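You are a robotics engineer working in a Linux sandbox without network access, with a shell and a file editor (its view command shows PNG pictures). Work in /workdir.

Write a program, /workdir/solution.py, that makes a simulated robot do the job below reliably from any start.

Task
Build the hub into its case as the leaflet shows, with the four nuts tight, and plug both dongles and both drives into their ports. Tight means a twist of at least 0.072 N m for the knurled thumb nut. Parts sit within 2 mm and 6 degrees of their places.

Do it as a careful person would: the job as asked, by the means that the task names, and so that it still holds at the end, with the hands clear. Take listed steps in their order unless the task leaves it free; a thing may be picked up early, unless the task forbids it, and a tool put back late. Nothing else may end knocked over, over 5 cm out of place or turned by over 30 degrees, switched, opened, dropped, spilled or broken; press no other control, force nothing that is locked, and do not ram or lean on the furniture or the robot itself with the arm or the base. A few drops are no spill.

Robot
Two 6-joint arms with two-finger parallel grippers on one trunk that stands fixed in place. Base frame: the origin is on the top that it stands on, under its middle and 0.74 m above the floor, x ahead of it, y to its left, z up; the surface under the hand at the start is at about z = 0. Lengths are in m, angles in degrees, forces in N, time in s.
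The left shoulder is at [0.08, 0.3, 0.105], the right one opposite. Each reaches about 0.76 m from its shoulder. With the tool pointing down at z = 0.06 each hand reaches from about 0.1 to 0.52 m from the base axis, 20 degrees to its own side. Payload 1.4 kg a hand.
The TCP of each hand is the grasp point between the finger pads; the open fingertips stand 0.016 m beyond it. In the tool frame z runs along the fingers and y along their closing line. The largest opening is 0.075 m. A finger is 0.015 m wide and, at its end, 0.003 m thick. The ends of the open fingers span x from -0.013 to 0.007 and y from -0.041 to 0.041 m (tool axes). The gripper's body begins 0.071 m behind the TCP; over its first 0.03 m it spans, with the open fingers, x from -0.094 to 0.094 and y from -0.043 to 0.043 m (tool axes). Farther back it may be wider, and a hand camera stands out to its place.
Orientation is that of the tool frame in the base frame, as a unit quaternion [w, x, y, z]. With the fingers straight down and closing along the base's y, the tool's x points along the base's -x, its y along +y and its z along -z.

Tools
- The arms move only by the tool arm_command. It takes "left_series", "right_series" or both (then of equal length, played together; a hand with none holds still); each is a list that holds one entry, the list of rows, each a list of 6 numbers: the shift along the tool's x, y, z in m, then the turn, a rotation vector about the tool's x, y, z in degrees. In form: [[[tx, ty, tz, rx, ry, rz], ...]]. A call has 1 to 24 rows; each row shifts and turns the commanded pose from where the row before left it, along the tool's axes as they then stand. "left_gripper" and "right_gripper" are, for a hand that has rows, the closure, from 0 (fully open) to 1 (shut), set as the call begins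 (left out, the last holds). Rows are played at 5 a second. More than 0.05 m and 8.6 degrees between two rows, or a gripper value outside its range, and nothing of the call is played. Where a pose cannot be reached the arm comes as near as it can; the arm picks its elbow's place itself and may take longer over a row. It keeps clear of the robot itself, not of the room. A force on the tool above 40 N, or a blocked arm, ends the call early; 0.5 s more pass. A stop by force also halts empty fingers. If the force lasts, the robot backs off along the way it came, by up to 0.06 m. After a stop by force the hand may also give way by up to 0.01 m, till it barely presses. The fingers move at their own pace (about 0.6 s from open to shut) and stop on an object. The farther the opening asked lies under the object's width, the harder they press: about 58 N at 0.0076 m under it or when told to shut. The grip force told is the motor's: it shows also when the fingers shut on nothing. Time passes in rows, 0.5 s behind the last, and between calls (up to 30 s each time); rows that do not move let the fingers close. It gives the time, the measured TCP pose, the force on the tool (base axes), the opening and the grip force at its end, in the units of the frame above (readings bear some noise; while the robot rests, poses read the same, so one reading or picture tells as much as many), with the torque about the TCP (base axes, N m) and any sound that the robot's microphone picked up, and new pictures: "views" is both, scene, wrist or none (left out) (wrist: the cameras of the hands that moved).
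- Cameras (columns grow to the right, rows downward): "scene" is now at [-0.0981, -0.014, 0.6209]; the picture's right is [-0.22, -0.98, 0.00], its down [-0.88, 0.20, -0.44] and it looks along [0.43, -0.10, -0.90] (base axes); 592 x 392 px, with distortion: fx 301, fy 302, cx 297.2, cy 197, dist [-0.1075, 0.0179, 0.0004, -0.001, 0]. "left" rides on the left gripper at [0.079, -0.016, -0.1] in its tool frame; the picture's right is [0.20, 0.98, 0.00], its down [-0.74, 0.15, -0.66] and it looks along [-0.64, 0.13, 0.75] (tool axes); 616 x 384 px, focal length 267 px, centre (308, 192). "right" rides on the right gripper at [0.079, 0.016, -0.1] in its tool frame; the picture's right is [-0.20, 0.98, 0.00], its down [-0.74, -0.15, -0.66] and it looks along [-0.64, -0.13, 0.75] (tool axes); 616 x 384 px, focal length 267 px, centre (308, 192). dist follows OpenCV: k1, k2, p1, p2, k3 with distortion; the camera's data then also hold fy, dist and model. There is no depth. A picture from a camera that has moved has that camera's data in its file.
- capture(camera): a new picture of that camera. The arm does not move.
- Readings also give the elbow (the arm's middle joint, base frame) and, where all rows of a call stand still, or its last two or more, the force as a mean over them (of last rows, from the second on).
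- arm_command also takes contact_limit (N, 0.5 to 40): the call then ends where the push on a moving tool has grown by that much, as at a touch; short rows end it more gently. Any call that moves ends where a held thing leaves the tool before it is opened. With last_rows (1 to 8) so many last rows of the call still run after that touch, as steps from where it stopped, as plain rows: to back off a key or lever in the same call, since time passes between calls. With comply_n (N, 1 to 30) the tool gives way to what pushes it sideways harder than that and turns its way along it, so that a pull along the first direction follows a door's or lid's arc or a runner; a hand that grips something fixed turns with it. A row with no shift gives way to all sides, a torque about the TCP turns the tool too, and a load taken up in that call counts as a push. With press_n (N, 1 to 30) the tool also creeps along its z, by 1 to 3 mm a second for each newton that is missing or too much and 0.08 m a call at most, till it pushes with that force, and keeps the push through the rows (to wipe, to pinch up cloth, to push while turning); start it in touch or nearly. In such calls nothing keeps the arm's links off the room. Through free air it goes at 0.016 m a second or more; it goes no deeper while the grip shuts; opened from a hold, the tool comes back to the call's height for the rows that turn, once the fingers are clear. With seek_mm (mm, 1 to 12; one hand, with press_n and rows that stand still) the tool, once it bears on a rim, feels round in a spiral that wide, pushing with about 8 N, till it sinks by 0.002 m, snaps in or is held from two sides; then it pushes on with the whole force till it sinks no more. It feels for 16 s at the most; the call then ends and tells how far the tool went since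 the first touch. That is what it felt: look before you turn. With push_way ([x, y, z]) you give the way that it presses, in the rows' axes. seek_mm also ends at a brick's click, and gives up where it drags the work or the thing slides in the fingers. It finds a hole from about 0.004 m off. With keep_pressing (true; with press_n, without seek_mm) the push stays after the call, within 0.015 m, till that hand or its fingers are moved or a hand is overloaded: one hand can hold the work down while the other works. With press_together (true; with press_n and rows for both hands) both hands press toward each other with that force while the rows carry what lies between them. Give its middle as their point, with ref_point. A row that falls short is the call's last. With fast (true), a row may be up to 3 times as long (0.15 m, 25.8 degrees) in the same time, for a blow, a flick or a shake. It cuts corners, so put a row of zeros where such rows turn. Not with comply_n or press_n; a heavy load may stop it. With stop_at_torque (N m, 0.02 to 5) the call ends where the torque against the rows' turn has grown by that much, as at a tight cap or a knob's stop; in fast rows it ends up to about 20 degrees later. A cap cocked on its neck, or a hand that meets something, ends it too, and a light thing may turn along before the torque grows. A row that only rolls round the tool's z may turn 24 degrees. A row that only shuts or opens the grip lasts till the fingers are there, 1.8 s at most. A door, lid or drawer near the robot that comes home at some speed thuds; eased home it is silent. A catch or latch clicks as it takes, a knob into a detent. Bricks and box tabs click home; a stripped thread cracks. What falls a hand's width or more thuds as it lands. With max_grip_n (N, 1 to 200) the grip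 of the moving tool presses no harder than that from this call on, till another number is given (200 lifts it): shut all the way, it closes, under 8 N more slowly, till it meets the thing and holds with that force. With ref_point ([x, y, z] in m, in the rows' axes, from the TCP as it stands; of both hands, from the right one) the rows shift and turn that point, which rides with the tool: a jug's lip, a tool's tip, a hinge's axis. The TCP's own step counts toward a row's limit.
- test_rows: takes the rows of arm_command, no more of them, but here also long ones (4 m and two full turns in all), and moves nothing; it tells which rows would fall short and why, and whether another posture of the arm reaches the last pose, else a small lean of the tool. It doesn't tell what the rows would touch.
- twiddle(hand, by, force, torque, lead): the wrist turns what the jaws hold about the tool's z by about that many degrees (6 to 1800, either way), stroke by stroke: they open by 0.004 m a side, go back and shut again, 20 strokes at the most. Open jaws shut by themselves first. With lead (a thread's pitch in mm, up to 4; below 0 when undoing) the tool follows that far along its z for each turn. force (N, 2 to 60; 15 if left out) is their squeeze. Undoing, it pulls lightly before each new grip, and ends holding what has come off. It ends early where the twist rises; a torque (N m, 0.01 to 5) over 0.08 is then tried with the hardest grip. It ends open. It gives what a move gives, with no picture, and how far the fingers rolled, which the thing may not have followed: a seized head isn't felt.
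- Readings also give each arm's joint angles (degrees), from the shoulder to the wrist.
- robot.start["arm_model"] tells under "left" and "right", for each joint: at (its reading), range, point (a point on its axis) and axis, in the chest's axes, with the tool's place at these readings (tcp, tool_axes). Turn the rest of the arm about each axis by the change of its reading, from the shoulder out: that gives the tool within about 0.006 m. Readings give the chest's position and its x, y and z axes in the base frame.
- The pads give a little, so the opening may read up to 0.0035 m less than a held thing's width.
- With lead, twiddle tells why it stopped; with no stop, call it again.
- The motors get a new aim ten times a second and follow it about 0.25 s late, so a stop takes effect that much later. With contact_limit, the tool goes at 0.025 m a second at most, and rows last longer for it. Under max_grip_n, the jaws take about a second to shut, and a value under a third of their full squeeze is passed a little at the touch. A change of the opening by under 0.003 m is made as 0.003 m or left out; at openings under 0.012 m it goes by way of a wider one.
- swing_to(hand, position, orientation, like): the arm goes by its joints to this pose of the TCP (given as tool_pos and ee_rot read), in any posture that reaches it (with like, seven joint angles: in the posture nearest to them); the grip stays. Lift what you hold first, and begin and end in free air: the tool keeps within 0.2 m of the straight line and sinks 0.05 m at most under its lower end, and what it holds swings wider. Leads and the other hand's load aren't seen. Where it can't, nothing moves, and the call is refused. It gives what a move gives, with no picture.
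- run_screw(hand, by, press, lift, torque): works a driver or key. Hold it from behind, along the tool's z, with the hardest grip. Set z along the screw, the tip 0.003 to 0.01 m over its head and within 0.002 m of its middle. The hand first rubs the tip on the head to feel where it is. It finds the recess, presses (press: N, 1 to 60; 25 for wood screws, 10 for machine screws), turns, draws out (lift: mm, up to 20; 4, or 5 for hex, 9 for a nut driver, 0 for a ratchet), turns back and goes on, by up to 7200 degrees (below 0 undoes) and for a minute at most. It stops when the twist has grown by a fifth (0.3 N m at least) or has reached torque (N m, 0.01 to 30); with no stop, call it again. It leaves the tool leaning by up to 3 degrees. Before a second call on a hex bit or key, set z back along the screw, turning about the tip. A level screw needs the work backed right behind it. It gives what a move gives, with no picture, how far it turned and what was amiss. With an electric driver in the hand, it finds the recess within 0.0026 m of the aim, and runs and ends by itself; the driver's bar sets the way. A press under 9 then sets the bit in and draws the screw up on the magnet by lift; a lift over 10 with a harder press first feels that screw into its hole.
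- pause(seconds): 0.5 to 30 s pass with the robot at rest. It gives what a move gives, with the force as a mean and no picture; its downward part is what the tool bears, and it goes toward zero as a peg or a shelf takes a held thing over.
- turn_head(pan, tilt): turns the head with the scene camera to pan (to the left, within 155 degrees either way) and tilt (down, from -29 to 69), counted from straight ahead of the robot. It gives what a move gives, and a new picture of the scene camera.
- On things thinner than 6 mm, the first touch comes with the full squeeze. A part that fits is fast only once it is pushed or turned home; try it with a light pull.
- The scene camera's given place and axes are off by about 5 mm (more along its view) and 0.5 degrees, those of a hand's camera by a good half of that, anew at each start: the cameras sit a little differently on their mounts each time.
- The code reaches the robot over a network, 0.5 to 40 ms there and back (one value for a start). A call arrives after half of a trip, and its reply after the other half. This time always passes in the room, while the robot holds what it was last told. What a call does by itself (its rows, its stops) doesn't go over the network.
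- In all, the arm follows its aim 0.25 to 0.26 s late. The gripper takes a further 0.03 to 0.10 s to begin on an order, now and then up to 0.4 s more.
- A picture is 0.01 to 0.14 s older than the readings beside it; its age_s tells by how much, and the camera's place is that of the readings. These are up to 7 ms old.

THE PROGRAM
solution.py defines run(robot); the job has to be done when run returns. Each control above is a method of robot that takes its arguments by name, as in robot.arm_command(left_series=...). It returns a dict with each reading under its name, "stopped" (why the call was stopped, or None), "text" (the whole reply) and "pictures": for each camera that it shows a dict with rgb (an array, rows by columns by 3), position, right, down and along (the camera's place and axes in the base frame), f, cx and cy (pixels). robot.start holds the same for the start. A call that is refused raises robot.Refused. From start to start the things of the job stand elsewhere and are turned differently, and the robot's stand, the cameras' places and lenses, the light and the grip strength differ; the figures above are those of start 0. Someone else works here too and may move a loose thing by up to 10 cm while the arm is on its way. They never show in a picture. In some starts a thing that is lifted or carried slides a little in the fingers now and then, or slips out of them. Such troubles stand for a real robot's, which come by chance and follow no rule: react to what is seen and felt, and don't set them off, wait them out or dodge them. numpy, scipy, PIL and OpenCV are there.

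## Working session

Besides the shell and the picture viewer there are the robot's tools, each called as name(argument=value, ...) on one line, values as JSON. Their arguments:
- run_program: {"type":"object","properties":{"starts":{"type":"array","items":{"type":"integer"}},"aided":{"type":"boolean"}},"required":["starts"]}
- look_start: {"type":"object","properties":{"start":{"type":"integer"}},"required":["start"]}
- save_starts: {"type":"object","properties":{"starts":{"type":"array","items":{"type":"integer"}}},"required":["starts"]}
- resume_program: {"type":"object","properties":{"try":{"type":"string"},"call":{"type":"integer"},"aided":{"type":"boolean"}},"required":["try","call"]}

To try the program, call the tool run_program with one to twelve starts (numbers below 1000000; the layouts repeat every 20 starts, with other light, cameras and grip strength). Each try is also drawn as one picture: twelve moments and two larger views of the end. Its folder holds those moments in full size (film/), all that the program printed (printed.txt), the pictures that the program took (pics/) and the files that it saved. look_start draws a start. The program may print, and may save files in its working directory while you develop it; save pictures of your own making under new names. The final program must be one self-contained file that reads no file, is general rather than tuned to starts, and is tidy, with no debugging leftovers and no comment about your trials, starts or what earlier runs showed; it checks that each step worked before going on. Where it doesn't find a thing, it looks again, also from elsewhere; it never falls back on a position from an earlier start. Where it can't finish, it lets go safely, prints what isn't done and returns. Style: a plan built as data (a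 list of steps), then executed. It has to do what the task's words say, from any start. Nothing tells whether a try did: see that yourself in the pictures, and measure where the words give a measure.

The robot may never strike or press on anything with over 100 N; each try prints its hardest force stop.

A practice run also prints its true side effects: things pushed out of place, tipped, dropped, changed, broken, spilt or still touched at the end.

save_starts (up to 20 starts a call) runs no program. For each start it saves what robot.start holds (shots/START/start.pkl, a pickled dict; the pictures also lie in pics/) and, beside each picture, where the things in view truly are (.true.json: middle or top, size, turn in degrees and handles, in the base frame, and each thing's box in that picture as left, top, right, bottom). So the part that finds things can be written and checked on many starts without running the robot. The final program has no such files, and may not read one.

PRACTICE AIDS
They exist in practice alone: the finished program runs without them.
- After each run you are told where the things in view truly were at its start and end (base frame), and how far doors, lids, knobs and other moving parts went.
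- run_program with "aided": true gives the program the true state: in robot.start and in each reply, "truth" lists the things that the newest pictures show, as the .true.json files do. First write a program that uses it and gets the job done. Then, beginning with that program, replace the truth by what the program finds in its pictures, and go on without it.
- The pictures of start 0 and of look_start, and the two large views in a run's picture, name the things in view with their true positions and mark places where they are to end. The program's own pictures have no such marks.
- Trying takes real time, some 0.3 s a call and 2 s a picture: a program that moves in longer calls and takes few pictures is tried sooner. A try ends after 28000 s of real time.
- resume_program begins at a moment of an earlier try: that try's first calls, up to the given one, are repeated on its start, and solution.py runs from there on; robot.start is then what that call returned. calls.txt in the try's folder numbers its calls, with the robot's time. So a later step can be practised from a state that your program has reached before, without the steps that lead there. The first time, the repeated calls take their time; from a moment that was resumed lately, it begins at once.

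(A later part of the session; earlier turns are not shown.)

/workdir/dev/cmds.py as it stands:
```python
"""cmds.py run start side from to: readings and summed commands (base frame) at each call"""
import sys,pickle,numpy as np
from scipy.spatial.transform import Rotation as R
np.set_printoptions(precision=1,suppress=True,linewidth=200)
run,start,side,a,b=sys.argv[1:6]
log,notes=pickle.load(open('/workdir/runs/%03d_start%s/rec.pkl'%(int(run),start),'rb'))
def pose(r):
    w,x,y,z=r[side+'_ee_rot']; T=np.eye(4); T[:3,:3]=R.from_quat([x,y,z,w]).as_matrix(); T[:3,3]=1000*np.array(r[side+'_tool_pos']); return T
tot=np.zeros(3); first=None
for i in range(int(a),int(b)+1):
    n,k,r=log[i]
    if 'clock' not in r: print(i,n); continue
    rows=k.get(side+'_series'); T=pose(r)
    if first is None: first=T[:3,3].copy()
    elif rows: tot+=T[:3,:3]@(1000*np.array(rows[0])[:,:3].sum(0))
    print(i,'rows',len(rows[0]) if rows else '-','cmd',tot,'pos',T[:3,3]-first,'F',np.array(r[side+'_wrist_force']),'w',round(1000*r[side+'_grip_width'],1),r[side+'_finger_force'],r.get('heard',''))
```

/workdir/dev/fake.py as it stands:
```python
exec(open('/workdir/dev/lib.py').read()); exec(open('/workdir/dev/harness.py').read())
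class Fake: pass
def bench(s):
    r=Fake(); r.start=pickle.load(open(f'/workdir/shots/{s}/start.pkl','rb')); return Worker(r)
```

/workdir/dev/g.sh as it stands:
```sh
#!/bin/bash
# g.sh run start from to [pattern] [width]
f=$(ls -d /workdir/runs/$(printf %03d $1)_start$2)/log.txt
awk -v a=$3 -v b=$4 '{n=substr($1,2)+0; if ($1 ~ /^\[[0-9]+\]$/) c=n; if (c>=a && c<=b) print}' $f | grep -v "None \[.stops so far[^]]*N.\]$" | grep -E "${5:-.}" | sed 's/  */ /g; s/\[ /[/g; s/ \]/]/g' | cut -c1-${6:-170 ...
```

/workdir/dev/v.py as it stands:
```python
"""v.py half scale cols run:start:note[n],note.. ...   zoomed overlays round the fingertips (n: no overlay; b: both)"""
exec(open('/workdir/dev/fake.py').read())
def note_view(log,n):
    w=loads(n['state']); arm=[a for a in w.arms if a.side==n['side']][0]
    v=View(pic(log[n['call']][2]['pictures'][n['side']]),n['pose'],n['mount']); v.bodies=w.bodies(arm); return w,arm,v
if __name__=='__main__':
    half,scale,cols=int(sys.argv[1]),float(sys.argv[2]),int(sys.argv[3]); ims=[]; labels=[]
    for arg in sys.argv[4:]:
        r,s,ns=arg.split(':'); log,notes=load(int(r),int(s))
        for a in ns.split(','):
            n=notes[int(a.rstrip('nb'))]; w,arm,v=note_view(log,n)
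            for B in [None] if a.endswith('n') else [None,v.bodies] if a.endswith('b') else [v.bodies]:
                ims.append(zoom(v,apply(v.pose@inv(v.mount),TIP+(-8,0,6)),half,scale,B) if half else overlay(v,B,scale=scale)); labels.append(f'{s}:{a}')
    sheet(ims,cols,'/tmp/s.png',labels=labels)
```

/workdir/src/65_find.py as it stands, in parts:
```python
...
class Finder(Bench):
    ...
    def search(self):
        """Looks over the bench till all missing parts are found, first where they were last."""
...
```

```bash
cd /workdir; dev/g.sh 53 253 304 400 '.' 150 | grep -vE "look|settle|propped" | head -60; echo; dev/g.sh 53 237 360 425 '.' 150 | grep -vE "settle|propped" | head -50
```

```text
[304] locate long spacer note 103 share 0.84 n 28 [13.79 -22.91 47.13] [-0. 0.06 0.03 0. 0. 0.]
[304] confirm 0.84 28 [-0. 0.06 0.03]
[304] CHECKPOINT 8
[304] STEP 8 stack long spacer [23.4 23.4 15.6]
[304] pick long spacer right [-205.79 -153.2 6.05] lean 0.0 yaw,tilt [30. -30.] -> [13.4 23.4 47.1] [-90. -30.] merit -9.17
[307] locate long spacer note 105 share 0.79 n 30 [-205.91 -153.18 6.05] [-0.12 0.02 0. 0. 0. 0.]
[311] grip 2.5 5.9 26.2
[313] load note 107 share 0.29 n 18 [-1.48 -0. 15.96] [0. 0. 0. 0. 0. 0.]
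[313] sits [0.02 0. -0.69] miss [0.77 0.05 0.48] reach 122.5
[317] load note 109 share 0.5 n 15 [-2.78 0.02 15.43] [1.19 0.71 -0.19 -0.82 1.41 0.]
[323] approached [0.87 0.13 -0.92] trim [0.04 -1.19 -1.96]
[323] peck 0.0 0.0
[324] pecked [-2.26 -1.84 1.65] [-0.5 1.3 2.7]
[325] load note 111 share 0.28 n 15 [-2.78 0.02 15.43] [0. 0. 0. 0. 0. 0.]
[325] load note 112 share 0.05 n 16 [-2.47 0.03 14.88] [0. 0. 0. 0. -0. -0.]
[327] load note 114 share 0.26 n 16 [-2.47 0.03 14.88] [0. 0. 0. 0. -0. -0.]
[332] approached [-0.33 0.7 -0.59] trim [0.54 -2.54 -2.68]
[332] peck 0.0 0.0
[333] pecked [-4.05 -0.74 1.67] [0.5 -0.1 3.2]
[334] load note 116 share 0.21 n 16 [-2.47 0.03 14.88] [0. 0. 0. 0. -0. -0.]
[334] load note 117 share 0.4 n 17 [-10.28 0.01 9.64] [8.13 4.66 0.23 -0.43 0.75 -0.]
[336] load note 119 share 0.36 n 19 [-9.22 0. 10.21] [-1.03 -0.61 -0.02 0.54 -0.94 0.]
[343] approached [1.12 -0.87 0.59] trim [-0.75 0.46 -1.17]
[343] peck 0.0 0.0
[344] pecked [0.82 -0.93 7.18] [0.5 -0.4 0.7]
[345] down [0.1 -1.09 -1.53] [-0.7 0.6 1.]
[346] grip 14.3 14.1 0.0
[349] locate long spacer note 121 share 0.0 n 22 [14.03 23.21 47.1] [0. 0. 0. 0. 0. 0.]
[349] confirm 0.0 22 [0. 0. 0.]
[352] locate long spacer note 123 share 0.09 n 42 [13.99 23.51 47.1] [0. 0. 0. 0. 0. 0.]
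[352] confirm 0.09 42 [0. 0. 0.]
[354] locate long spacer note 125 share 0.16 n 55 [13.7 23.49 47.1] [0. 0. 0. 0. 0. 0.]
[354] confirm 0.16 55 [0. 0. 0.]
[357] locate long spacer note 127 share 0.25 n 68 [13.79 23.51 47.1] [0. 0. 0. 0. 0. 0.]
[357] confirm 0.25 68 [0. 0. 0.]
[359] locate long spacer note 129 share 0.15 n 36 [13.68 23.2 47.1] [0. 0. 0. 0. 0. 0.]
[359] confirm 0.15 36 [0. 0. 0.]
[361] case leans 0.55 0.0 0.63 [0.63 0.23 0.19 -0.09 0.54 0.3]
[361] RETRY the long spacer is not at its seat
[365] case leans 0.69 -90.0 0.68 [0.19 0.61 1. 0.51 0.46 0.1]
[379] identify long spacer [31.77 42.27 16.25] 0.0
[388] identify long spacer [20.36 50.84 16.25] 0.0
[397] identify long spacer [156.22 -210.34 6.05] 0.0

[360] look left note 122 placed share 0.82 n 1004 [0.3 0.13 0.2 0.01 0.04 0.] [0.44 -0.16 0. 0. 0. 0.12]
[360] load note 123 share 0.73 n 19 [-0.51 -0.04 14.69] [0.01 0.02 0.01 0.02 0.01 -0.]
[365] approached [0.37 0.62 -0.92] trim [-0.31 -0.98 1.62]
[365] peck 0.0 0.0
[366] pecked [0.07 0.67 8.1] [0.6 -3. -0.1]
[367] down [-0.07 0.32 -2.15] [1.2 -0.1 2.4]
[368] grip 14.3 14.4 0.2
[371] look left note 124 placed share 0.8 n 1000 [0.28 -0.4 0.13 0.03 0.03 0.05] [0.64 -0.33 0. 0. 0. 0.]
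[371] locate long spacer note 125 share 0.85 n 17 [14.06 23.04 47.06] [0.01 -0.03 -0.04 0. 0. 0.]
[371] confirm 0.85 17 [0.01 -0.03 -0.04]
[371] CHECKPOINT 9
[371] STEP 9 stack cover [0. 0. 23.1]
[371] pick cover left [0. -135. 25.5] lean 0.0 yaw,tilt [-90. 10.] -> [-10. 0. 54.6] [-90. 10.] merit -2.85
[374] look left note 126 placed share 0.92 n 555 [-0.24 0.38 -0.57 0.05 -0.05 0.12] [0. 0. 0. 0. 0. 0.]
[374] locate cover note 127 share 0.99 n 253 [-0.06 -134.89 25.5] [-0.06 0.11 0. 0. 0. 0.04]
[378] grip 54 57.0 30.1
[380] look left note 128 placed share 0.89 n 395 [-0.07 -0.08 -0.66 0.03 -0.04 0.09] [0. 0. 0. 0. 0. 0.]
[380] load note 129 share 0.98 n 214 [-0.66 0.01 10.4] [0.01 -0.29 0.04 -0.02 -0. 0.]
[380] sits [-1.18 0.01 -0.67] miss [0.6 -0.23 1.15] reach 437.27
[384] look left note 130 placed share 0.78 n 529 [-0.08 -0.43 -0.24 0.12 -0.05 0.14] [0.34 -0.51 0. 0. 0. -0.25]
[384] load note 131 share 0.89 n 209 [-0.61 0.01 10.28] [-0. 0.07 0.11 -0.02 -0. -0.]
[388] approached [0.27 0.64 -0.61] trim [-0.09 -0.95 2.15]
[388] peck 0.0 0.0
[389] pecked [-0.13 0.88 6.65] [0.7 0.2 2.3]
[390] down [-0.28 0.69 -0.35] [0.1 -0.1 1.9]
[391] grip 65.0 65.1 0.1
[394] look left note 132 placed share 0.65 n 715 [-0.17 -0.26 -0.18 0.09 -0.03 0.05] [0.12 -0.44 0. 0. 0. -0.44]
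[394] locate cover note 133 share 0.95 n 252 [-9.85 -0.53 54.68] [0.03 -0.08 0.08 0. 0. -0.1]
[394] confirm 0.95 252 [0.03 -0.08 0.08]
[394] CHECKPOINT 10
[394] STEP 10 screw nut [-23.4 -23.4 29.1]
[394] pick nut left [8.21 72.12 14.75] lean 0.0 yaw,tilt [-45. 0.] -> [-33.4 -23.4 60.6] [45. 0.] merit -3.28
[397] look left note 134 placed share 0.82 n 863 [0.71 0.04 -0.76 0.07 0.08 -0.15] [0.4 -0.61 0. 0. 0. -0.29]
[397] locate nut note 135 share 0.78 n 47 [9.5 71.37 14.75] [1.29 0.75 0. 0. 0. 0.]
[397] locate nut note 136 share 0.92 n 47 [7.76 72.29 14.75] [-0.45 0.17 0. 0. 0. 0.]
[402] grip 8 10.7 25.4
[404] look left note 137 placed share 0.72 n 958 [0.82 0.03 -0.82 0.1 0.01 -0.04] [0.42 -0.61 0. 0. 0. -0.04]
[404] load note 138 share 0.69 n 49 [-0.75 0. 10.98] [0.27 -0.27 0.03 0.07 0.07 -0.]
[404] sits [-0.75 0. -2.22] miss [-0.76 -0.12 2.69] reach 283.2
[408] look left note 139 placed share 0.73 n 594 [0.77 -0.69 -0.63 -0.01 0.01 0.17] [0.44 -0.28 0. 0. 0. 0.02]
[408] load note 140 share 0.5 n 49 [-0.7 0.01 10.95] [-0.03 0.04 0.03 -0.02 -0.02 -0.]
[411] approached [-0.18 -0.26 1.34] trim [0.61 -0.33 2.57]
[412] INJECT post [-32.76 -23.61 63.39]
[415] TROUBLE in grip : the nut has slipped out of the fingers
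[415] RETRY the nut has slipped out of the fingers
[421] look left note 141 placed share 0.73 n 511 [-0.17 -0.17 -0.12 0.03 -0.02 0.04] [-0.03 0.06 0. 0. 0. -0.49]
[421] case leans 2.77 -180.0 0.77 [1.76 1.94 -5.73 0.54 -2.72 -1.83]
[425] nudged [12.23 -2.77 1.74] [6.5 -1.81 -0.6]
```

```bash
cd /workdir; dev/g.sh 53 237 421 560 '.' 150 | grep -vE "settle|propped|look|identify" | head -24; OMP_NUM_THREADS=1 timeout 200 python3 dev/v.py 0 0.75 3 53:237:141n,142n,143n 53:253:107n,109n,111n 2>&1 | tail -3
```

```text
[421] case leans 2.77 -180.0 0.77 [1.76 1.94 -5.73 0.54 -2.72 -1.83]
[425] nudged [12.23 -2.77 1.74] [6.5 -1.81 -0.6]
[429] case leans 2.8 90.0 0.74 [-0.19 -0.09 -0.21 -2.64 0.93 -0.44]
[433] nudged [0.23 -12.2 -0.8] [-2.2 -1.5 -0.4]
[437] case leans 1.64 -0.0 0.66 [-0.36 0.21 0.89 0.88 1.38 0.55]
[549] locate nut note 194 share 0.9 n 118 [-33.85 -22.88 63.33] [-0.39 0.27 1.23 0. 0. 0.]
[549] confirm 0.9 118 [-0.39 0.27 1.23]
[549] hold 30 0.0 0
[557] grip 3 10.7 44.5
```

View /tmp/s.png

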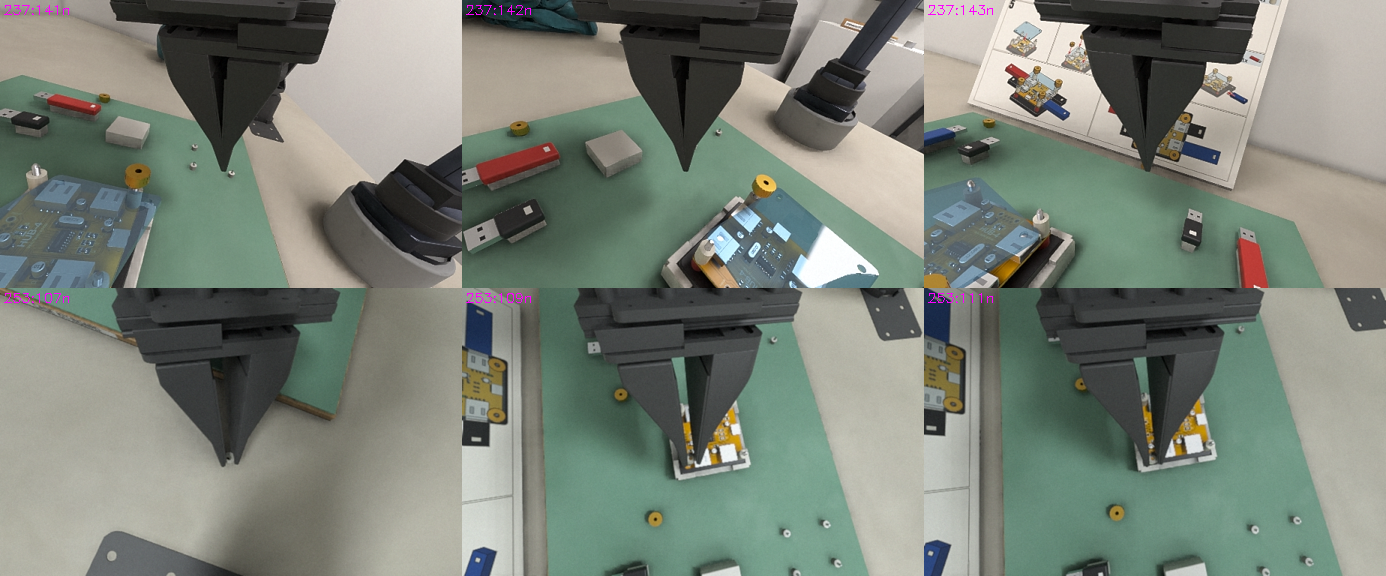

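```bash
cd /workdir; cat > /tmp/st.py <<'EOF'
import re,glob,collections,numpy as np
rows=[];jumps=[]
for f in sorted(glob.glob('runs/0[45]*/log.txt')):
    cur=None
    for l in open(f):
        l=re.sub(r'\[\s+','[',l)
        m=re.search(r'pick (long spacer|short spacer) (\w+) \[(.*?)\] lean (\S+) yaw,tilt \[(.*?)\] -> \[(.*?)\] \[(.*?)\] merit (\S+)',l)
        if m:
            goal=[float(x) for x in m[6].split()]; yt=[float(x) for x in m[7].split()]
            cur=dict(f=f,kind=m[1],tilt=round(yt[1]),pecks=0,bad=0,merit=float(m[8]),inj=0,out=None) if goal[2]>30 else None
            if cur: rows.append(cur)
        elif ' pick ' in l or 'STEP' in l: cur=None
        elif cur:
            if ' peck ' in l: cur['pecks']+=1
            if 'INJECT' in l: cur['inj']=1
            if 'RETRY' in l: cur['bad']=l.strip()[-40:]; cur=None
        m=re.search(r'load note (\d+) share (\S+) n (\d+) \[.*?\] \[(.*?)\]',l)
        if m:
            d=np.linalg.norm([float(x) for x in m[4].split()][:3])
            if d>2.2: jumps.append((round(d,1),float(m[2]),int(m[3]),f[5:18],m[1]))
by=collections.defaultdict(list)
for r in rows:
    if not r['inj'] and r['pecks']: by[r['kind'],r['tilt']].append(r)
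for k in sorted(by): print(k,len(by[k]),collections.Counter(r['pecks'] for r in by[k]).most_common(),[r['bad'] for r in by[k] if r['bad']])
print(sorted(jumps)[::-1][:30],len(jumps))
EOF
python3 /tmp/st.py; python3 dev/cmds.py 53 237 left 411 421 2>&1 | cut -c1-200 | head -14
```

```text
('long spacer', -30) 6 [(1, 5), (3, 1)] ['RETRY the long spacer is not at its seat']
('long spacer', -5) 10 [(1, 8), (2, 2)] []
('long spacer', 0) 14 [(1, 13), (2, 1)] []
('long spacer', 2) 19 [(1, 13), (2, 4), (4, 1), (3, 1)] []
('long spacer', 5) 6 [(1, 4), (2, 2)] []
('long spacer', 10) 124 [(1, 77), (2, 34), (3, 11), (5, 1), (4, 1)] []
('long spacer', 15) 27 [(1, 18), (2, 6), (3, 3)] []
('long spacer', 20) 15 [(1, 9), (2, 4), (7, 1), (3, 1)] ['RETRY the long spacer is not at its seat', '66] RETRY the long spacer does not go in']
('long spacer', 38) 1 [(6, 1)] []
('short spacer', -20) 1 [(1, 1)] []
('short spacer', -5) 10 [(1, 10)] []
('short spacer', 0) 7 [(1, 7)] []
('short spacer', 2) 5 [(1, 4), (2, 1)] []
('short spacer', 5) 2 [(1, 1), (2, 1)] []
('short spacer', 10) 186 [(1, 153), (2, 31), (3, 2)] []
('short spacer', 15) 5 [(1, 3), (2, 2)] []
('short spacer', 25) 2 [(1, 2)] []
('short spacer', 34) 1 [(1, 1)] []
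('short spacer', 38) 1 [(1, 1)] []
[(np.float64(19.9), 0.52, 30, '042_start210/', '271'), (np.float64(18.5), 0.5, 59, '042_start204/', '234'), (np.float64(12.5), 0.5, 69, '041_start66/l', '291'), (np.float64(9.4), 0.4, 17, '053_start253/', '117'), (np.float64(8.3), 0.62, 5, '052_start236/', '122'), (np.float64(7.9), 0.57, 4, '053_start236/', '132'), (np.float64(6.6), 0.96, 76, '041_start66/l', '293'), (np.float64(6.6), 0.36, 19, '041_start53/l', '51'), (np.float64(5.9), 0.44, 13, '042_start203/', '54'), (np.float64(5.6), 0.67, 76, '041_start68/l', '267'), (np.float64(5.1), 0.71, 45, '042_start202/', '226'), (np.float64(4.7), 0.5, 17, '045_start213/', '86'), (np.float64(4.3), 0.46, 47, '041_start67/l', '230'), (np.float64(4.2), 0.47, 33, '041_start61/l', '206'), (np.float64(4.2), 0.44, 42, '049_start228/', '94'), (np.float64(4.0), 0.49, 44, '041_start67/l', '269'), (np.float64(3.8), 0.73, 45, '041_start66/l', '269'), (np.float64(3.8), 0.39, 66, '041_start66/l', '238'), (np.float64(3.8), 0.33, 21, '041_start62/l', '124'), (np.float64(3.7), 0.41, 55, '042_start211/', '206'), (np.float64(3.6), 0.78, 15, '042_start210/', '122'), (np.float64(3.6), 0.55, 77, '041_start61/l', '208'), (np.float64(3.6), 0.44, 59, '041_start62/l', '318'), (np.float64(3.4), 0.54, 58, '041_start62/l', '330'), (np.float64(3.4), 0.53, 55, '042_start211/', '392'), (np.float64(3.3), 0.95, 83, '042_start200/', '228'), (np.float64(3.3), 0.63, 46, '044_start200/', '19'), (np.float64(3.3), 0.59, 53, '041_start62/l', '325'), (np.float64(3.2), 0.93, 70, '042_start202/', '232'), (np.float64(3.2), 0.63, 57, '041_start62/l', '335')] 81
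411 rows 8 cmd [0. 0. 0.] pos [0. 0. 0.] F [ 0.8 -1.5  0.5] w 10.7 25.8 
412 rows 6 cmd [-0.2 -0.  -6.4] pos [-0.1 -0.2 -4.8] F [-0.5 -1.4  1.4] w 10.7 25.5 
413 rows 1 cmd [-0.2 -0.  -6.4] pos [-0.2 -0.1 -4.9] F [ 0.5 -1.8  0.4] w 18.9 0.0 
414 rows 3 cmd [ 0.2  0.5 11.6] pos [-0.6  1.   9.1] F [-0.5  0.1 -2.6] w 18.9 0.1 
415 rows 1 cmd [ 0.2  0.5 11.6] pos [-0.2  0.6 10. ] F [-0.1 -1.2 -0.4] w 7.8 0.0 
416 rows 2 cmd [ 0.2  0.5 11.6] pos [-0.1  0.6 10. ] F [ 0.9 -1.  -0.4] w 7.8 0.1 
417 rows 3 cmd [ 0.6  0.8 31.6] pos [ 0.1  1.5 28.3] F [-3.6  3.8 -3.7] w 7.8 0.2 
418 rows 1 cmd [ 0.5  1.4 29.9] pos [ 0.1  1.8 29.2] F [-0.7  1.2 -1.5] w 7.8 0.1 
419 rows 24 cmd [-28.9  24.9  -6.8] pos [-48.8 -16.2   4.5] F [-1.5  1.7 -0.7] w 0.0 39.4 
420 rows 3 cmd [-31.   24.4 -10.4] pos [-51.  -17.2   2.7] F [1.4 0.2 1. ] w 0.0 39.3 
421 capture
```

```bash
cd /workdir; OMP_NUM_THREADS=1 timeout 200 python3 dev/v.py 0 1.0 2 53:237:132n,134n,137n,139n 2>&1 | tail -3;  python3 dev/cmds.py 53 237 left 390 411 2>&1 | cut -c1-200 | head -24
```

```text
390 rows 2 cmd [0. 0. 0.] pos [0. 0. 0.] F [ 0.1 -0.1  1.9] w 57.0 29.0 
391 rows 1 cmd [0. 0. 0.] pos [-0.1  0.   0. ] F [ 0.4 -0.7  1.4] w 65.1 0.1 
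392 rows 2 cmd [ 0.4 -0.7  0.9] pos [-0.4  0.  -0.6] F [-0.3  1.   0.3] w 65.1 0.0 
393 rows 3 cmd [ 0.5 -0.7 20.3] pos [-0.9  0.3 15. ] F [-3.1  3.9 -3.5] w 65.1 0.1 
394 capture
395 rows 1 cmd [-0.  -0.7 27.4] pos [-0.5 -0.2 25.1] F [-4.1  5.9 -3.6] w 65.1 0.0 
396 rows 10 cmd [-14.7  69.8 -16.6] pos [ 17.1  69.3 -22.9] F [ 0.3 -0.5  1.7] w 20.0 0.1 
397 capture
398 rows 10 cmd [-14.8  69.8 -21.8] pos [ 17.1  69.8 -29.3] F [-0.6 -0.2  0.4] w 20.0 0.0 
399 rows 10 cmd [-15.   70.3 -31.4] pos [ 17.2  70.7 -35.6] F [-0.3 -0.5  1.7] w 20.0 0.1 
400 rows 9 cmd [-14.6  70.3 -34.1] pos [ 16.9  71.1 -38.2] F [-1.1  0.6  2.7] w 20.0 0.1 
401 rows 9 cmd [-14.3  69.6 -34.8] pos [ 18.   70.5 -40.1] F [0.  0.7 0.9] w 20.0 0.1 
402 rows 1 cmd [-14.3  69.6 -34.8] pos [ 17.8  70.2 -41.6] F [-0.3  1.6 -0.3] w 10.7 25.4 
403 rows 3 cmd [-15.   69.5 -38.9] pos [ 18.3  70.2 -41.9] F [ 2.8 -2.2  4.9] w 10.7 25.6 
404 capture
405 rows 7 cmd [-14.4  69.4 -17.9] pos [ 16.9  71.2 -29.5] F [-1.5  0.7 -2.7] w 10.7 25.6 
406 rows 21 cmd [ 25.  -11.2  25.9] pos [-19.7 -27.5  18.7] F [ 1.6 -1.1  0.7] w 10.7 26.0 
407 rows 2 cmd [ 24.2 -11.8  21.9] pos [-20.4 -27.3  15.1] F [ 4.1 -5.3  2.5] w 10.7 26.0 
408 capture
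409 rows 6 cmd [ 25.3 -11.1  19.9] pos [-20.5 -27.7  13.4] F [ 1.  -1.6  1.5] w 10.7 26.0 
410 rows 7 cmd [25.3 -9.9 21.8] pos [-20.  -26.7  14.3] F [ 0.8 -1.2  0.6] w 10.7 26.3 
411 rows 8 cmd [26.1 -9.2 22.9] pos [-19.6 -25.9  15.3] F [ 0.8 -1.5  0.5] w 10.7 25.8 
```

View /tmp/s.png

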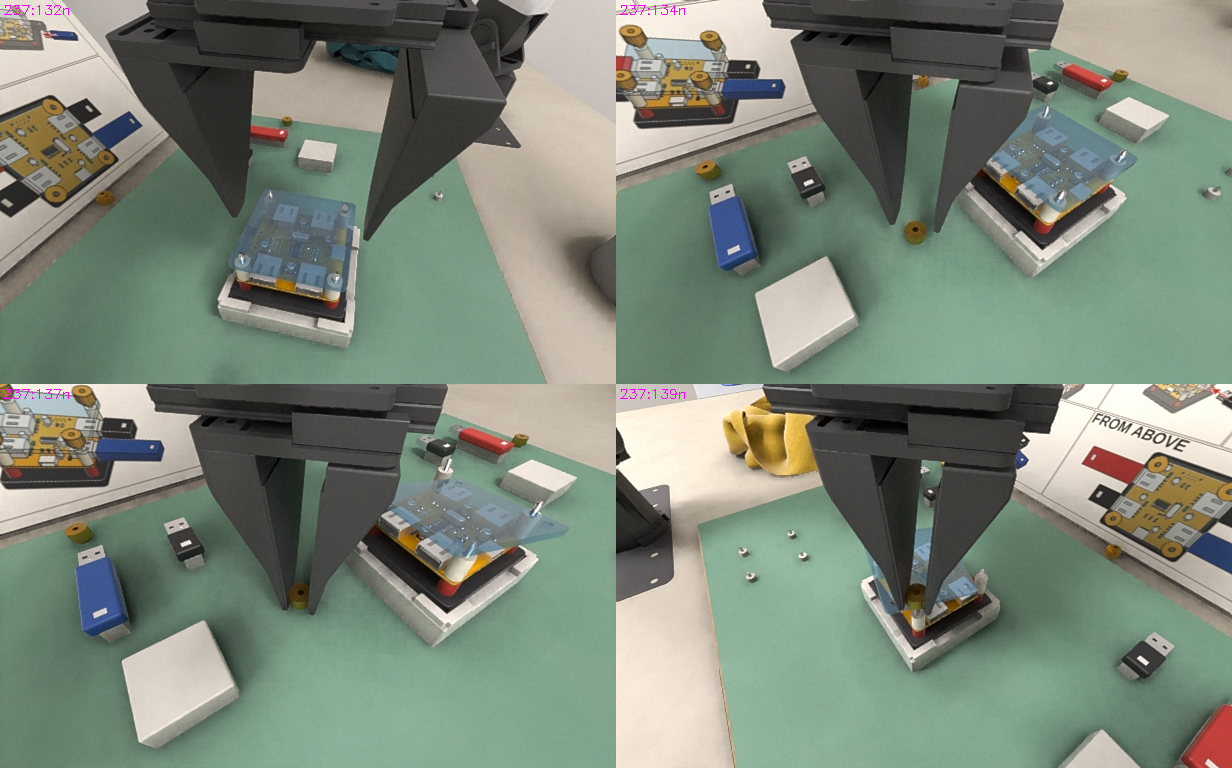

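```bash
cd /workdir; sed -n 1,62p src/40_arm.py; sed -n 1,75p src/50_bench.py
```

```text
# ---------------------------------------------------------------- the arms

FINGER = np.array([[5.51, -0.05, 14.74], [5.84, 2.75, 15.34], [-5.05, 0, 14.92], [-4, 2, 13.5], [7.37, 0.04, 0.27],
                   [6.07, 7.63, -12.47], [-27.69, 0.68, -9.97], [-23.23, 1.76, -9.16], [-17.54, 0, 1.23],
                   [7.09, 2.94, -48.03], [6.24, 23.02, -49.59], [-62.79, 2.95, -49.22], [-62, 10, -50]])
TIP = np.array([0, 0, 15.2])        # the point between the fingertips
OPEN = 75.0
LEEWAY = 1.5                        # kept from the joints' limits
FINGERS = {s: [Solid(FINGER[:9] * (1, s, 1), BLACK), Solid(FINGER[[4, 5, 6, 7, 9, 10, 11, 12]] * (1, s, 1), BLACK),
               box((-60, 9), (-12 * s, 28 * s), (-80, -46), BLACK, sharp=False)] for s in SIGNS}
FINGER_POINTS = np.vstack([FINGERS[1][0].dotted(2), FINGERS[1][1].dotted(5)])
PALM_POINTS = np.vstack([triple(*grid(np.linspace(-94, 94, 20), np.linspace(-43, 43, 10), -71)),
                         triple(*grid((-94, 104), np.linspace(-43, 43, 6), (-85, -100, -125))),
                         [(x, y, z) for x, y in ring(60, count=12) for z in (-130, -165, -200)]])
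BULGES = np.array([(-30, 0, -80, 147), (60, 0, -100, 109), (-60, 0, 20, 147)])     # points on the hand, and the room they need


def fingers(width):
    return [Body(FINGERS[s], shift(y=s * width / 2), held=True) for s in SIGNS]


def hand_points(width):
    """Points on the hand in the tool frame, to check where it has room."""
    finger = FINGER_POINTS + (0, width / 2, 0)
    return np.vstack([finger, finger * (1, -1, 1), PALM_POINTS])


def attitude(yaw, tilt):
    """The tool's turn with level jaws: its camera looks along `yaw`, and its fingers lean that way by `tilt`."""
    return spin(z=yaw) @ spin(y=180 - np.asarray(tilt))


class Chain:
    """An arm's six joints as the robot describes them, in its base frame."""

    def __init__(self, start, side):
        model, chest = start['arm_model'][side], np.array(start['chest position'])
        self.real = np.flatnonzero(np.any(model['axis'], axis=1))
        self.at, self.range, points, axes = (np.array(model[key], float)[self.real] for key in ('at', 'range', 'point', 'axis'))
        self.points, self.axes = 1000 * (points + chest), unit(axes)
        self.tool = frame(Rotation.from_matrix(np.transpose(model['tool_axes'])).as_matrix(), 1000 * (model['tcp'] + chest))
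        self.wrist = self.points[5] + self.axes[5] * ((self.points[4] - self.points[5]) @ self.axes[5])
        self.screws = np.zeros((6, 4, 4))
        self.screws[:, :3, :3] = np.cross(np.eye(3), self.axes[:, None])
        self.screws[:, :3, 3] = np.cross(self.points, self.axes)

    def joint(self, index, change):
        change, screw = np.radians(change)[..., None, None], self.screws[index]
        return np.eye(4) + np.sin(change) * screw + (1 - np.cos(change)) * (screw @ screw)

    def links(self, joints):
        return list(itertools.accumulate((self.joint(k, joints[..., k] - self.at[k]) for k in range(6)), np.matmul))

    def pose(self, joints):
        return self.links(joints)[5] @ self.tool

    def solve(self, poses):
        """The joint angles for tool poses, elbow up. Beyond its reach the elbow's angle runs out of range."""
        (foot, shoulder, elbow, cuff), (upright, across, _, _, side, roll) = self.points[:4], self.axes
        moved = poses @ inv(self.tool)
        swing = angle_about(upright, self.wrist - foot, apply(moved, self.wrist) - foot)
        moved = self.joint(0, -swing) @ moved
# ---------------------------------------------------------------- the bench

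HEADROOM = 15.0     # between a travelling hand, or its load, and what is under it


class Terrain:
    """The height of what stands on the bench, on a 1 mm grid, with everything widened by a margin."""

    CORNER, SIZE = np.array([-450, -650]), np.array([800, 1300])

    def __init__(self, bodies, margin):
        self.heights = np.zeros(self.SIZE[::-1], np.float32)
        pieces = [apply(body.pose, solid.points) for body in bodies for solid in body.solids]
        for points in sorted(pieces, key=lambda points: points[:, 2].max()):
            outline = cv2.convexHull(np.round(8 * (points[:, :2] - self.CORNER)).astype(np.int32))
            cv2.fillConvexPoly(self.heights, outline, points[:, 2].max(), shift=3)
            cv2.polylines(self.heights, [outline], True, points[:, 2].max(), round(2 * margin), shift=3)
        leaflet = 1.96 * (np.arange(self.SIZE[0]) + self.CORNER[0] - BOARD[0] - 15 + margin)
        np.maximum(self.heights, leaflet.astype(np.float32), out=self.heights)

    def room(self, poses, points):
        """For each pose, how high the lowest of the points stays above what is under it."""
        if len(poses) > 200:
            return np.concatenate([self.room(some, points) for some in np.array_split(poses, len(poses) // 100)])
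        placed = apply(poses, points)
        cells = np.clip(placed[..., :2] - self.CORNER + 0.5, 0, self.SIZE - 1).astype(int)
        return (placed[..., 2] - self.heights[cells[..., 1], cells[..., 0]]).min(-1)


def ground_at(point):
    """The height of what a part at this point would lie on: the case's cover or bottom, the mat, or the table."""
    over_case, over_mat = (np.all(np.abs(point[..., :2] - middle) < half, axis=-1) for middle, half in ((CASE[:2, 3], 29), (0, BOARD)))
    return np.select([over_case & (point[..., 2] > LID), over_case & (point[..., 2] > FLOOR), over_mat], [LID, FLOOR, MAT], 0.0)


class Bench:
    """What is known of the board, the parts and the arms; it looks, and moves the arms through free air."""

    def __init__(self, robot):
        self.robot = robot
        self.table = Body([box((-2000, 2000), (-2000, 2000), (-9, 0), TABLE, sharp=False)])
        self.board, self.case = make_board(), make_case()
        self.loose = [Part(kind, pose) for kind, pose in STANDS]
        self.attempted, self.failed = None, []      # the tool's latest goal, and those at which something went wrong
        self.dice = np.random.default_rng(1)
        base = self.find_base()
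        self.arms = [Arm(robot, side, base) for side in ('left', 'right')]
        self.arms[1].mate, self.arms[0].mate = self.arms
        self.plates = Body([box((15, 106), (195 * b, 410 * b), (0, 4), BLACK, sharp=False) for b in SIGNS], base)

    def find_base(self):
        """Where the robot stands in the world frame, from the green mat as the scene camera sees it."""
        turned = (self.robot.turn_head(pan=pan, tilt=62) for pan in (0, 25, -25))
        for reply in itertools.chain([self.robot.start], turned):
            view, marks = View(reply['pictures']['scene']), [self.board, self.case]
            tones = tone(cv2.GaussianBlur(view.rgb, (0, 0), 1))
            green = np.all((tones - np.median(tones, axis=(0, 1)))[..., 1:] < (-0.13, 0), axis=-1)
            _, labels, stats, _ = cv2.connectedComponentsWithStats(np.uint8(green))
            places = view.on_level(np.indices(view.size).T, MAT)[..., :2].astype(np.float32)
            for label in 1 + np.argsort(-stats[1:, cv2.CC_STAT_AREA])[:3]:
                middle, _, angle = cv2.minAreaRect(places[labels == label])
                view.pose = inv(shift(*middle) @ spin(z=(angle + 45) % 90 - 45)) @ view.given
                if Fit(view, [self.table] + marks, marks, {view: (5, 5, 8, 0.4, 0.4, 1)}, (6, 4, 3, 2), gap=1).share > 0.4:
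                    base = view.pose @ inv(view.given)
                    level = spin(z=heading(base[:3, 0]))
                    return frame(level[:3, :3], -apply(level, inv(base)[:3, 3]) * (1, 1, 0))
        raise Trouble('the board is not in view')

    def bodies(self, arm):
        return [self.table, self.plates, self.board, self.case] + self.loose + fingers(arm.width) + [arm.load] * bool(arm.load)

    def terrain(self, margin, without=None, mast=58):
        """The kit, the robot's mast, and room for whatever lies on the table further out."""
        mast = Body([prism(ring(mast, count=12), 0, 900, BLACK)], self.arms[0].base)
        aside = Body([box((-200, 300), (b * near, b * 700), (0, height), TABLE) for b in SIGNS for near, height in ((295, 65), (460, 145))])
```

```bash
cd /workdir; OMP_NUM_THREADS=1 timeout 200 python3 dev/v.py 0 2.0 1 53:237:137 2>&1 | tail -3
```

```text
(no output)
```

View /tmp/s.png

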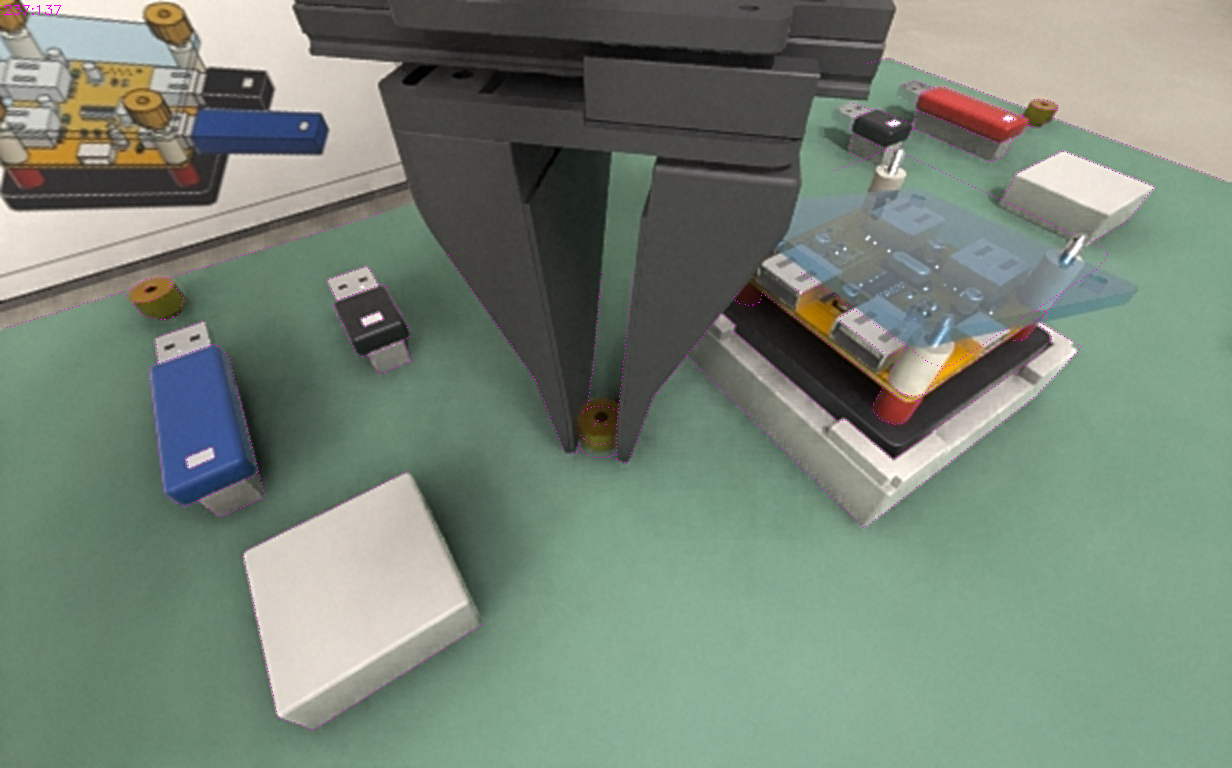

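```bash
cd /workdir; grep -HE "pick (long|short) spacer" runs/0[45]*/log.txt | sed 's/\[ */[/g; s/  */ /g; s/runs.//; s/.log.txt//' | grep -E "(47.1|35.5) ?\] \[[-0-9. ]+ (20|25|30|34|38|-20|-30|-38)\. ?\] merit" | sed 's/pick //; s/ spacer//; s/lean [0-9.]* yaw,tilt//' | cut -c1-130; cat src/10_solids.py | grep -n "def dotted" -A14
```

```text
041_start53:[324] long right [-206.2 -153.59 6.05]  [15. -30.] -> [13.4 23.4 47.1] [135. -30.] merit -11.08
041_start64:[378] long right [-159.16 -92.29 6.05]  [-0. 20.] -> [13.4 23.4 47.1] [90. 20.] merit -5.82
041_start67:[307] long right [-98.8 -67.94 16.25]  [45. 20.] -> [13.4 -23.4 47.1] [-0. 20.] merit -4.22
041_start68:[292] long left [-78.96 96.2 16.25]  [30. 20.] -> [13.4 -23.4 47.1] [-45. 20.] merit -2.22
041_start72:[362] long left [-181.17 -113.03 6.05]  [-135. 20.] -> [13.4 23.4 47.1] [-0. 20.] merit -2.96
042_start200:[266] long left [-157.45 10.16 6.05]  [-30. 20.] -> [13.4 -23.4 47.1] [-90. 20.] merit -6.43
042_start202:[349] long right [-125.34 49.76 16.25]  [60. 20.] -> [13.4 23.4 47.1] [91.31 20. ] merit -3.52
042_start203:[212] short left [-115.21 108.15 19. ]  [-75. 20.] -> [13.4 23.4 35.5] [-0. 20.] merit -6.95
042_start203:[340] short left [-113.35 106.78 19. ]  [-120. 25.] -> [13.4 23.4 35.5] [-0. 25.] merit -8.34
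042_start210:[290] long right [-199.79 -150.95 6.05]  [-0. 20.] -> [-33.4 23.4 47.1] [90. 20.] merit -3.66
045_start212:[357] long left [-181.08 -113.01 6.05]  [-135. 20.] -> [13.4 23.4 47.1] [-0. 20.] merit -2.87
045_start213:[384] long right [-206.34 -152.99 6.05]  [30. -38.] -> [13.4 23.4 47.1] [150. -38.] merit -8.44
045_start213:[394] long right [-206.41 -153.11 6.05]  [-0. -30.] -> [13.4 23.4 47.1] [135. -30.] merit -8.63
045_start217:[360] long left [-122.58 198.62 16.25]  [-30. -30.] -> [13.4 23.4 47.1] [180. -30.] merit -8.73
045_start220:[294] long left [-157.4 10.29 6.05]  [-30. 20.] -> [13.4 -23.4 47.1] [-90. 20.] merit -6.41
045_start222:[299] long right [-174.41 134.99 6.05]  [75. 20.] -> [13.4 -23.4 47.1] [-0. 20.] merit -3.6
052_start236:[216] short right [-59.83 9.91 14.25]  [75. 25.] -> [13.4 23.4 35.5] [45. 25.] merit -6.21
052_start236:[310] long right [-159.05 -128.08 6.05]  [-0. 20.] -> [13.4 -23.4 47.1] [-0. 20.] merit -2.92
052_start237:[300] long left [-54.87 51.02 16.25]  [-60. 20.] -> [-33.4 -23.4 47.1] [-90. 20.] merit -1.88
052_start237:[471] long left [-123.12 198.95 16.25]  [-30. -30.] -> [13.4 23.4 47.1] [75. -30.] merit -6.72
052_start239:[247] short left [5.73 -12.99 35.55]  [-45. 34.] -> [13.4 23.4 35.5] [-0. 34.] merit -7.44
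052_start240:[367] long left [-225.62 -62.23 6.05]  [-165. 38.] -> [13.4 -23.4 47.1] [-0. 38.] merit -7.07
052_start243:[240] short right [5.85 17.1 35.55]  [45. 38.] -> [13.4 23.4 35.5] [-0. 38.] merit -10.59
052_start248:[278] long left [-78.87 95.77 16.25]  [30. 20.] -> [-33.4 -23.4 47.1] [-90. 20.] merit -1.77
052_start253:[345] long right [-205.61 -153.25 6.05]  [30. -30.] -> [13.4 23.4 47.1] [150. -30.] merit -7.54
053_start236:[322] long right [-159.1 -127.99 6.05]  [-0. 20.] -> [13.4 -23.4 47.1] [-0. 20.] merit -2.92
053_start237:[167] short left [-115. 141. 19.]  [-60. -20.] -> [-33.4 23.4 35.5] [180. -20.] merit -4.61
053_start253:[277] long right [-158.88 91.28 6.05]  [-0. 20.] -> [13.4 -23.4 47.1] [-0. 20.] merit -3.32
053_start253:[304] long right [-205.79 -153.2 6.05]  [30. -30.] -> [13.4 23.4 47.1] [-90. -30.] merit -9.17
37:    def dotted(self, spacing):
38-        """Points along all edges."""
39-        points = np.vstack([np.linspace(a, b, int(np.linalg.norm(b - a) / spacing) + 2) for a, b in self.ends])
40-        return points[np.unique(np.round(points / spacing * 2), axis=0, return_index=True)[1]]
41-
42-
43-def prism(outline, low, high, colour, **style):
44-    return Solid([(x, y, z) for x, y in outline for z in (low, high)], colour, **style)
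45-
46-
47-def box(xs, ys, zs, colour, **style):
48-    return Solid(list(itertools.product(xs, ys, zs)), colour, **style)
49-
50-
51-def soft_box(xs, ys, zs, radius, colour):
```

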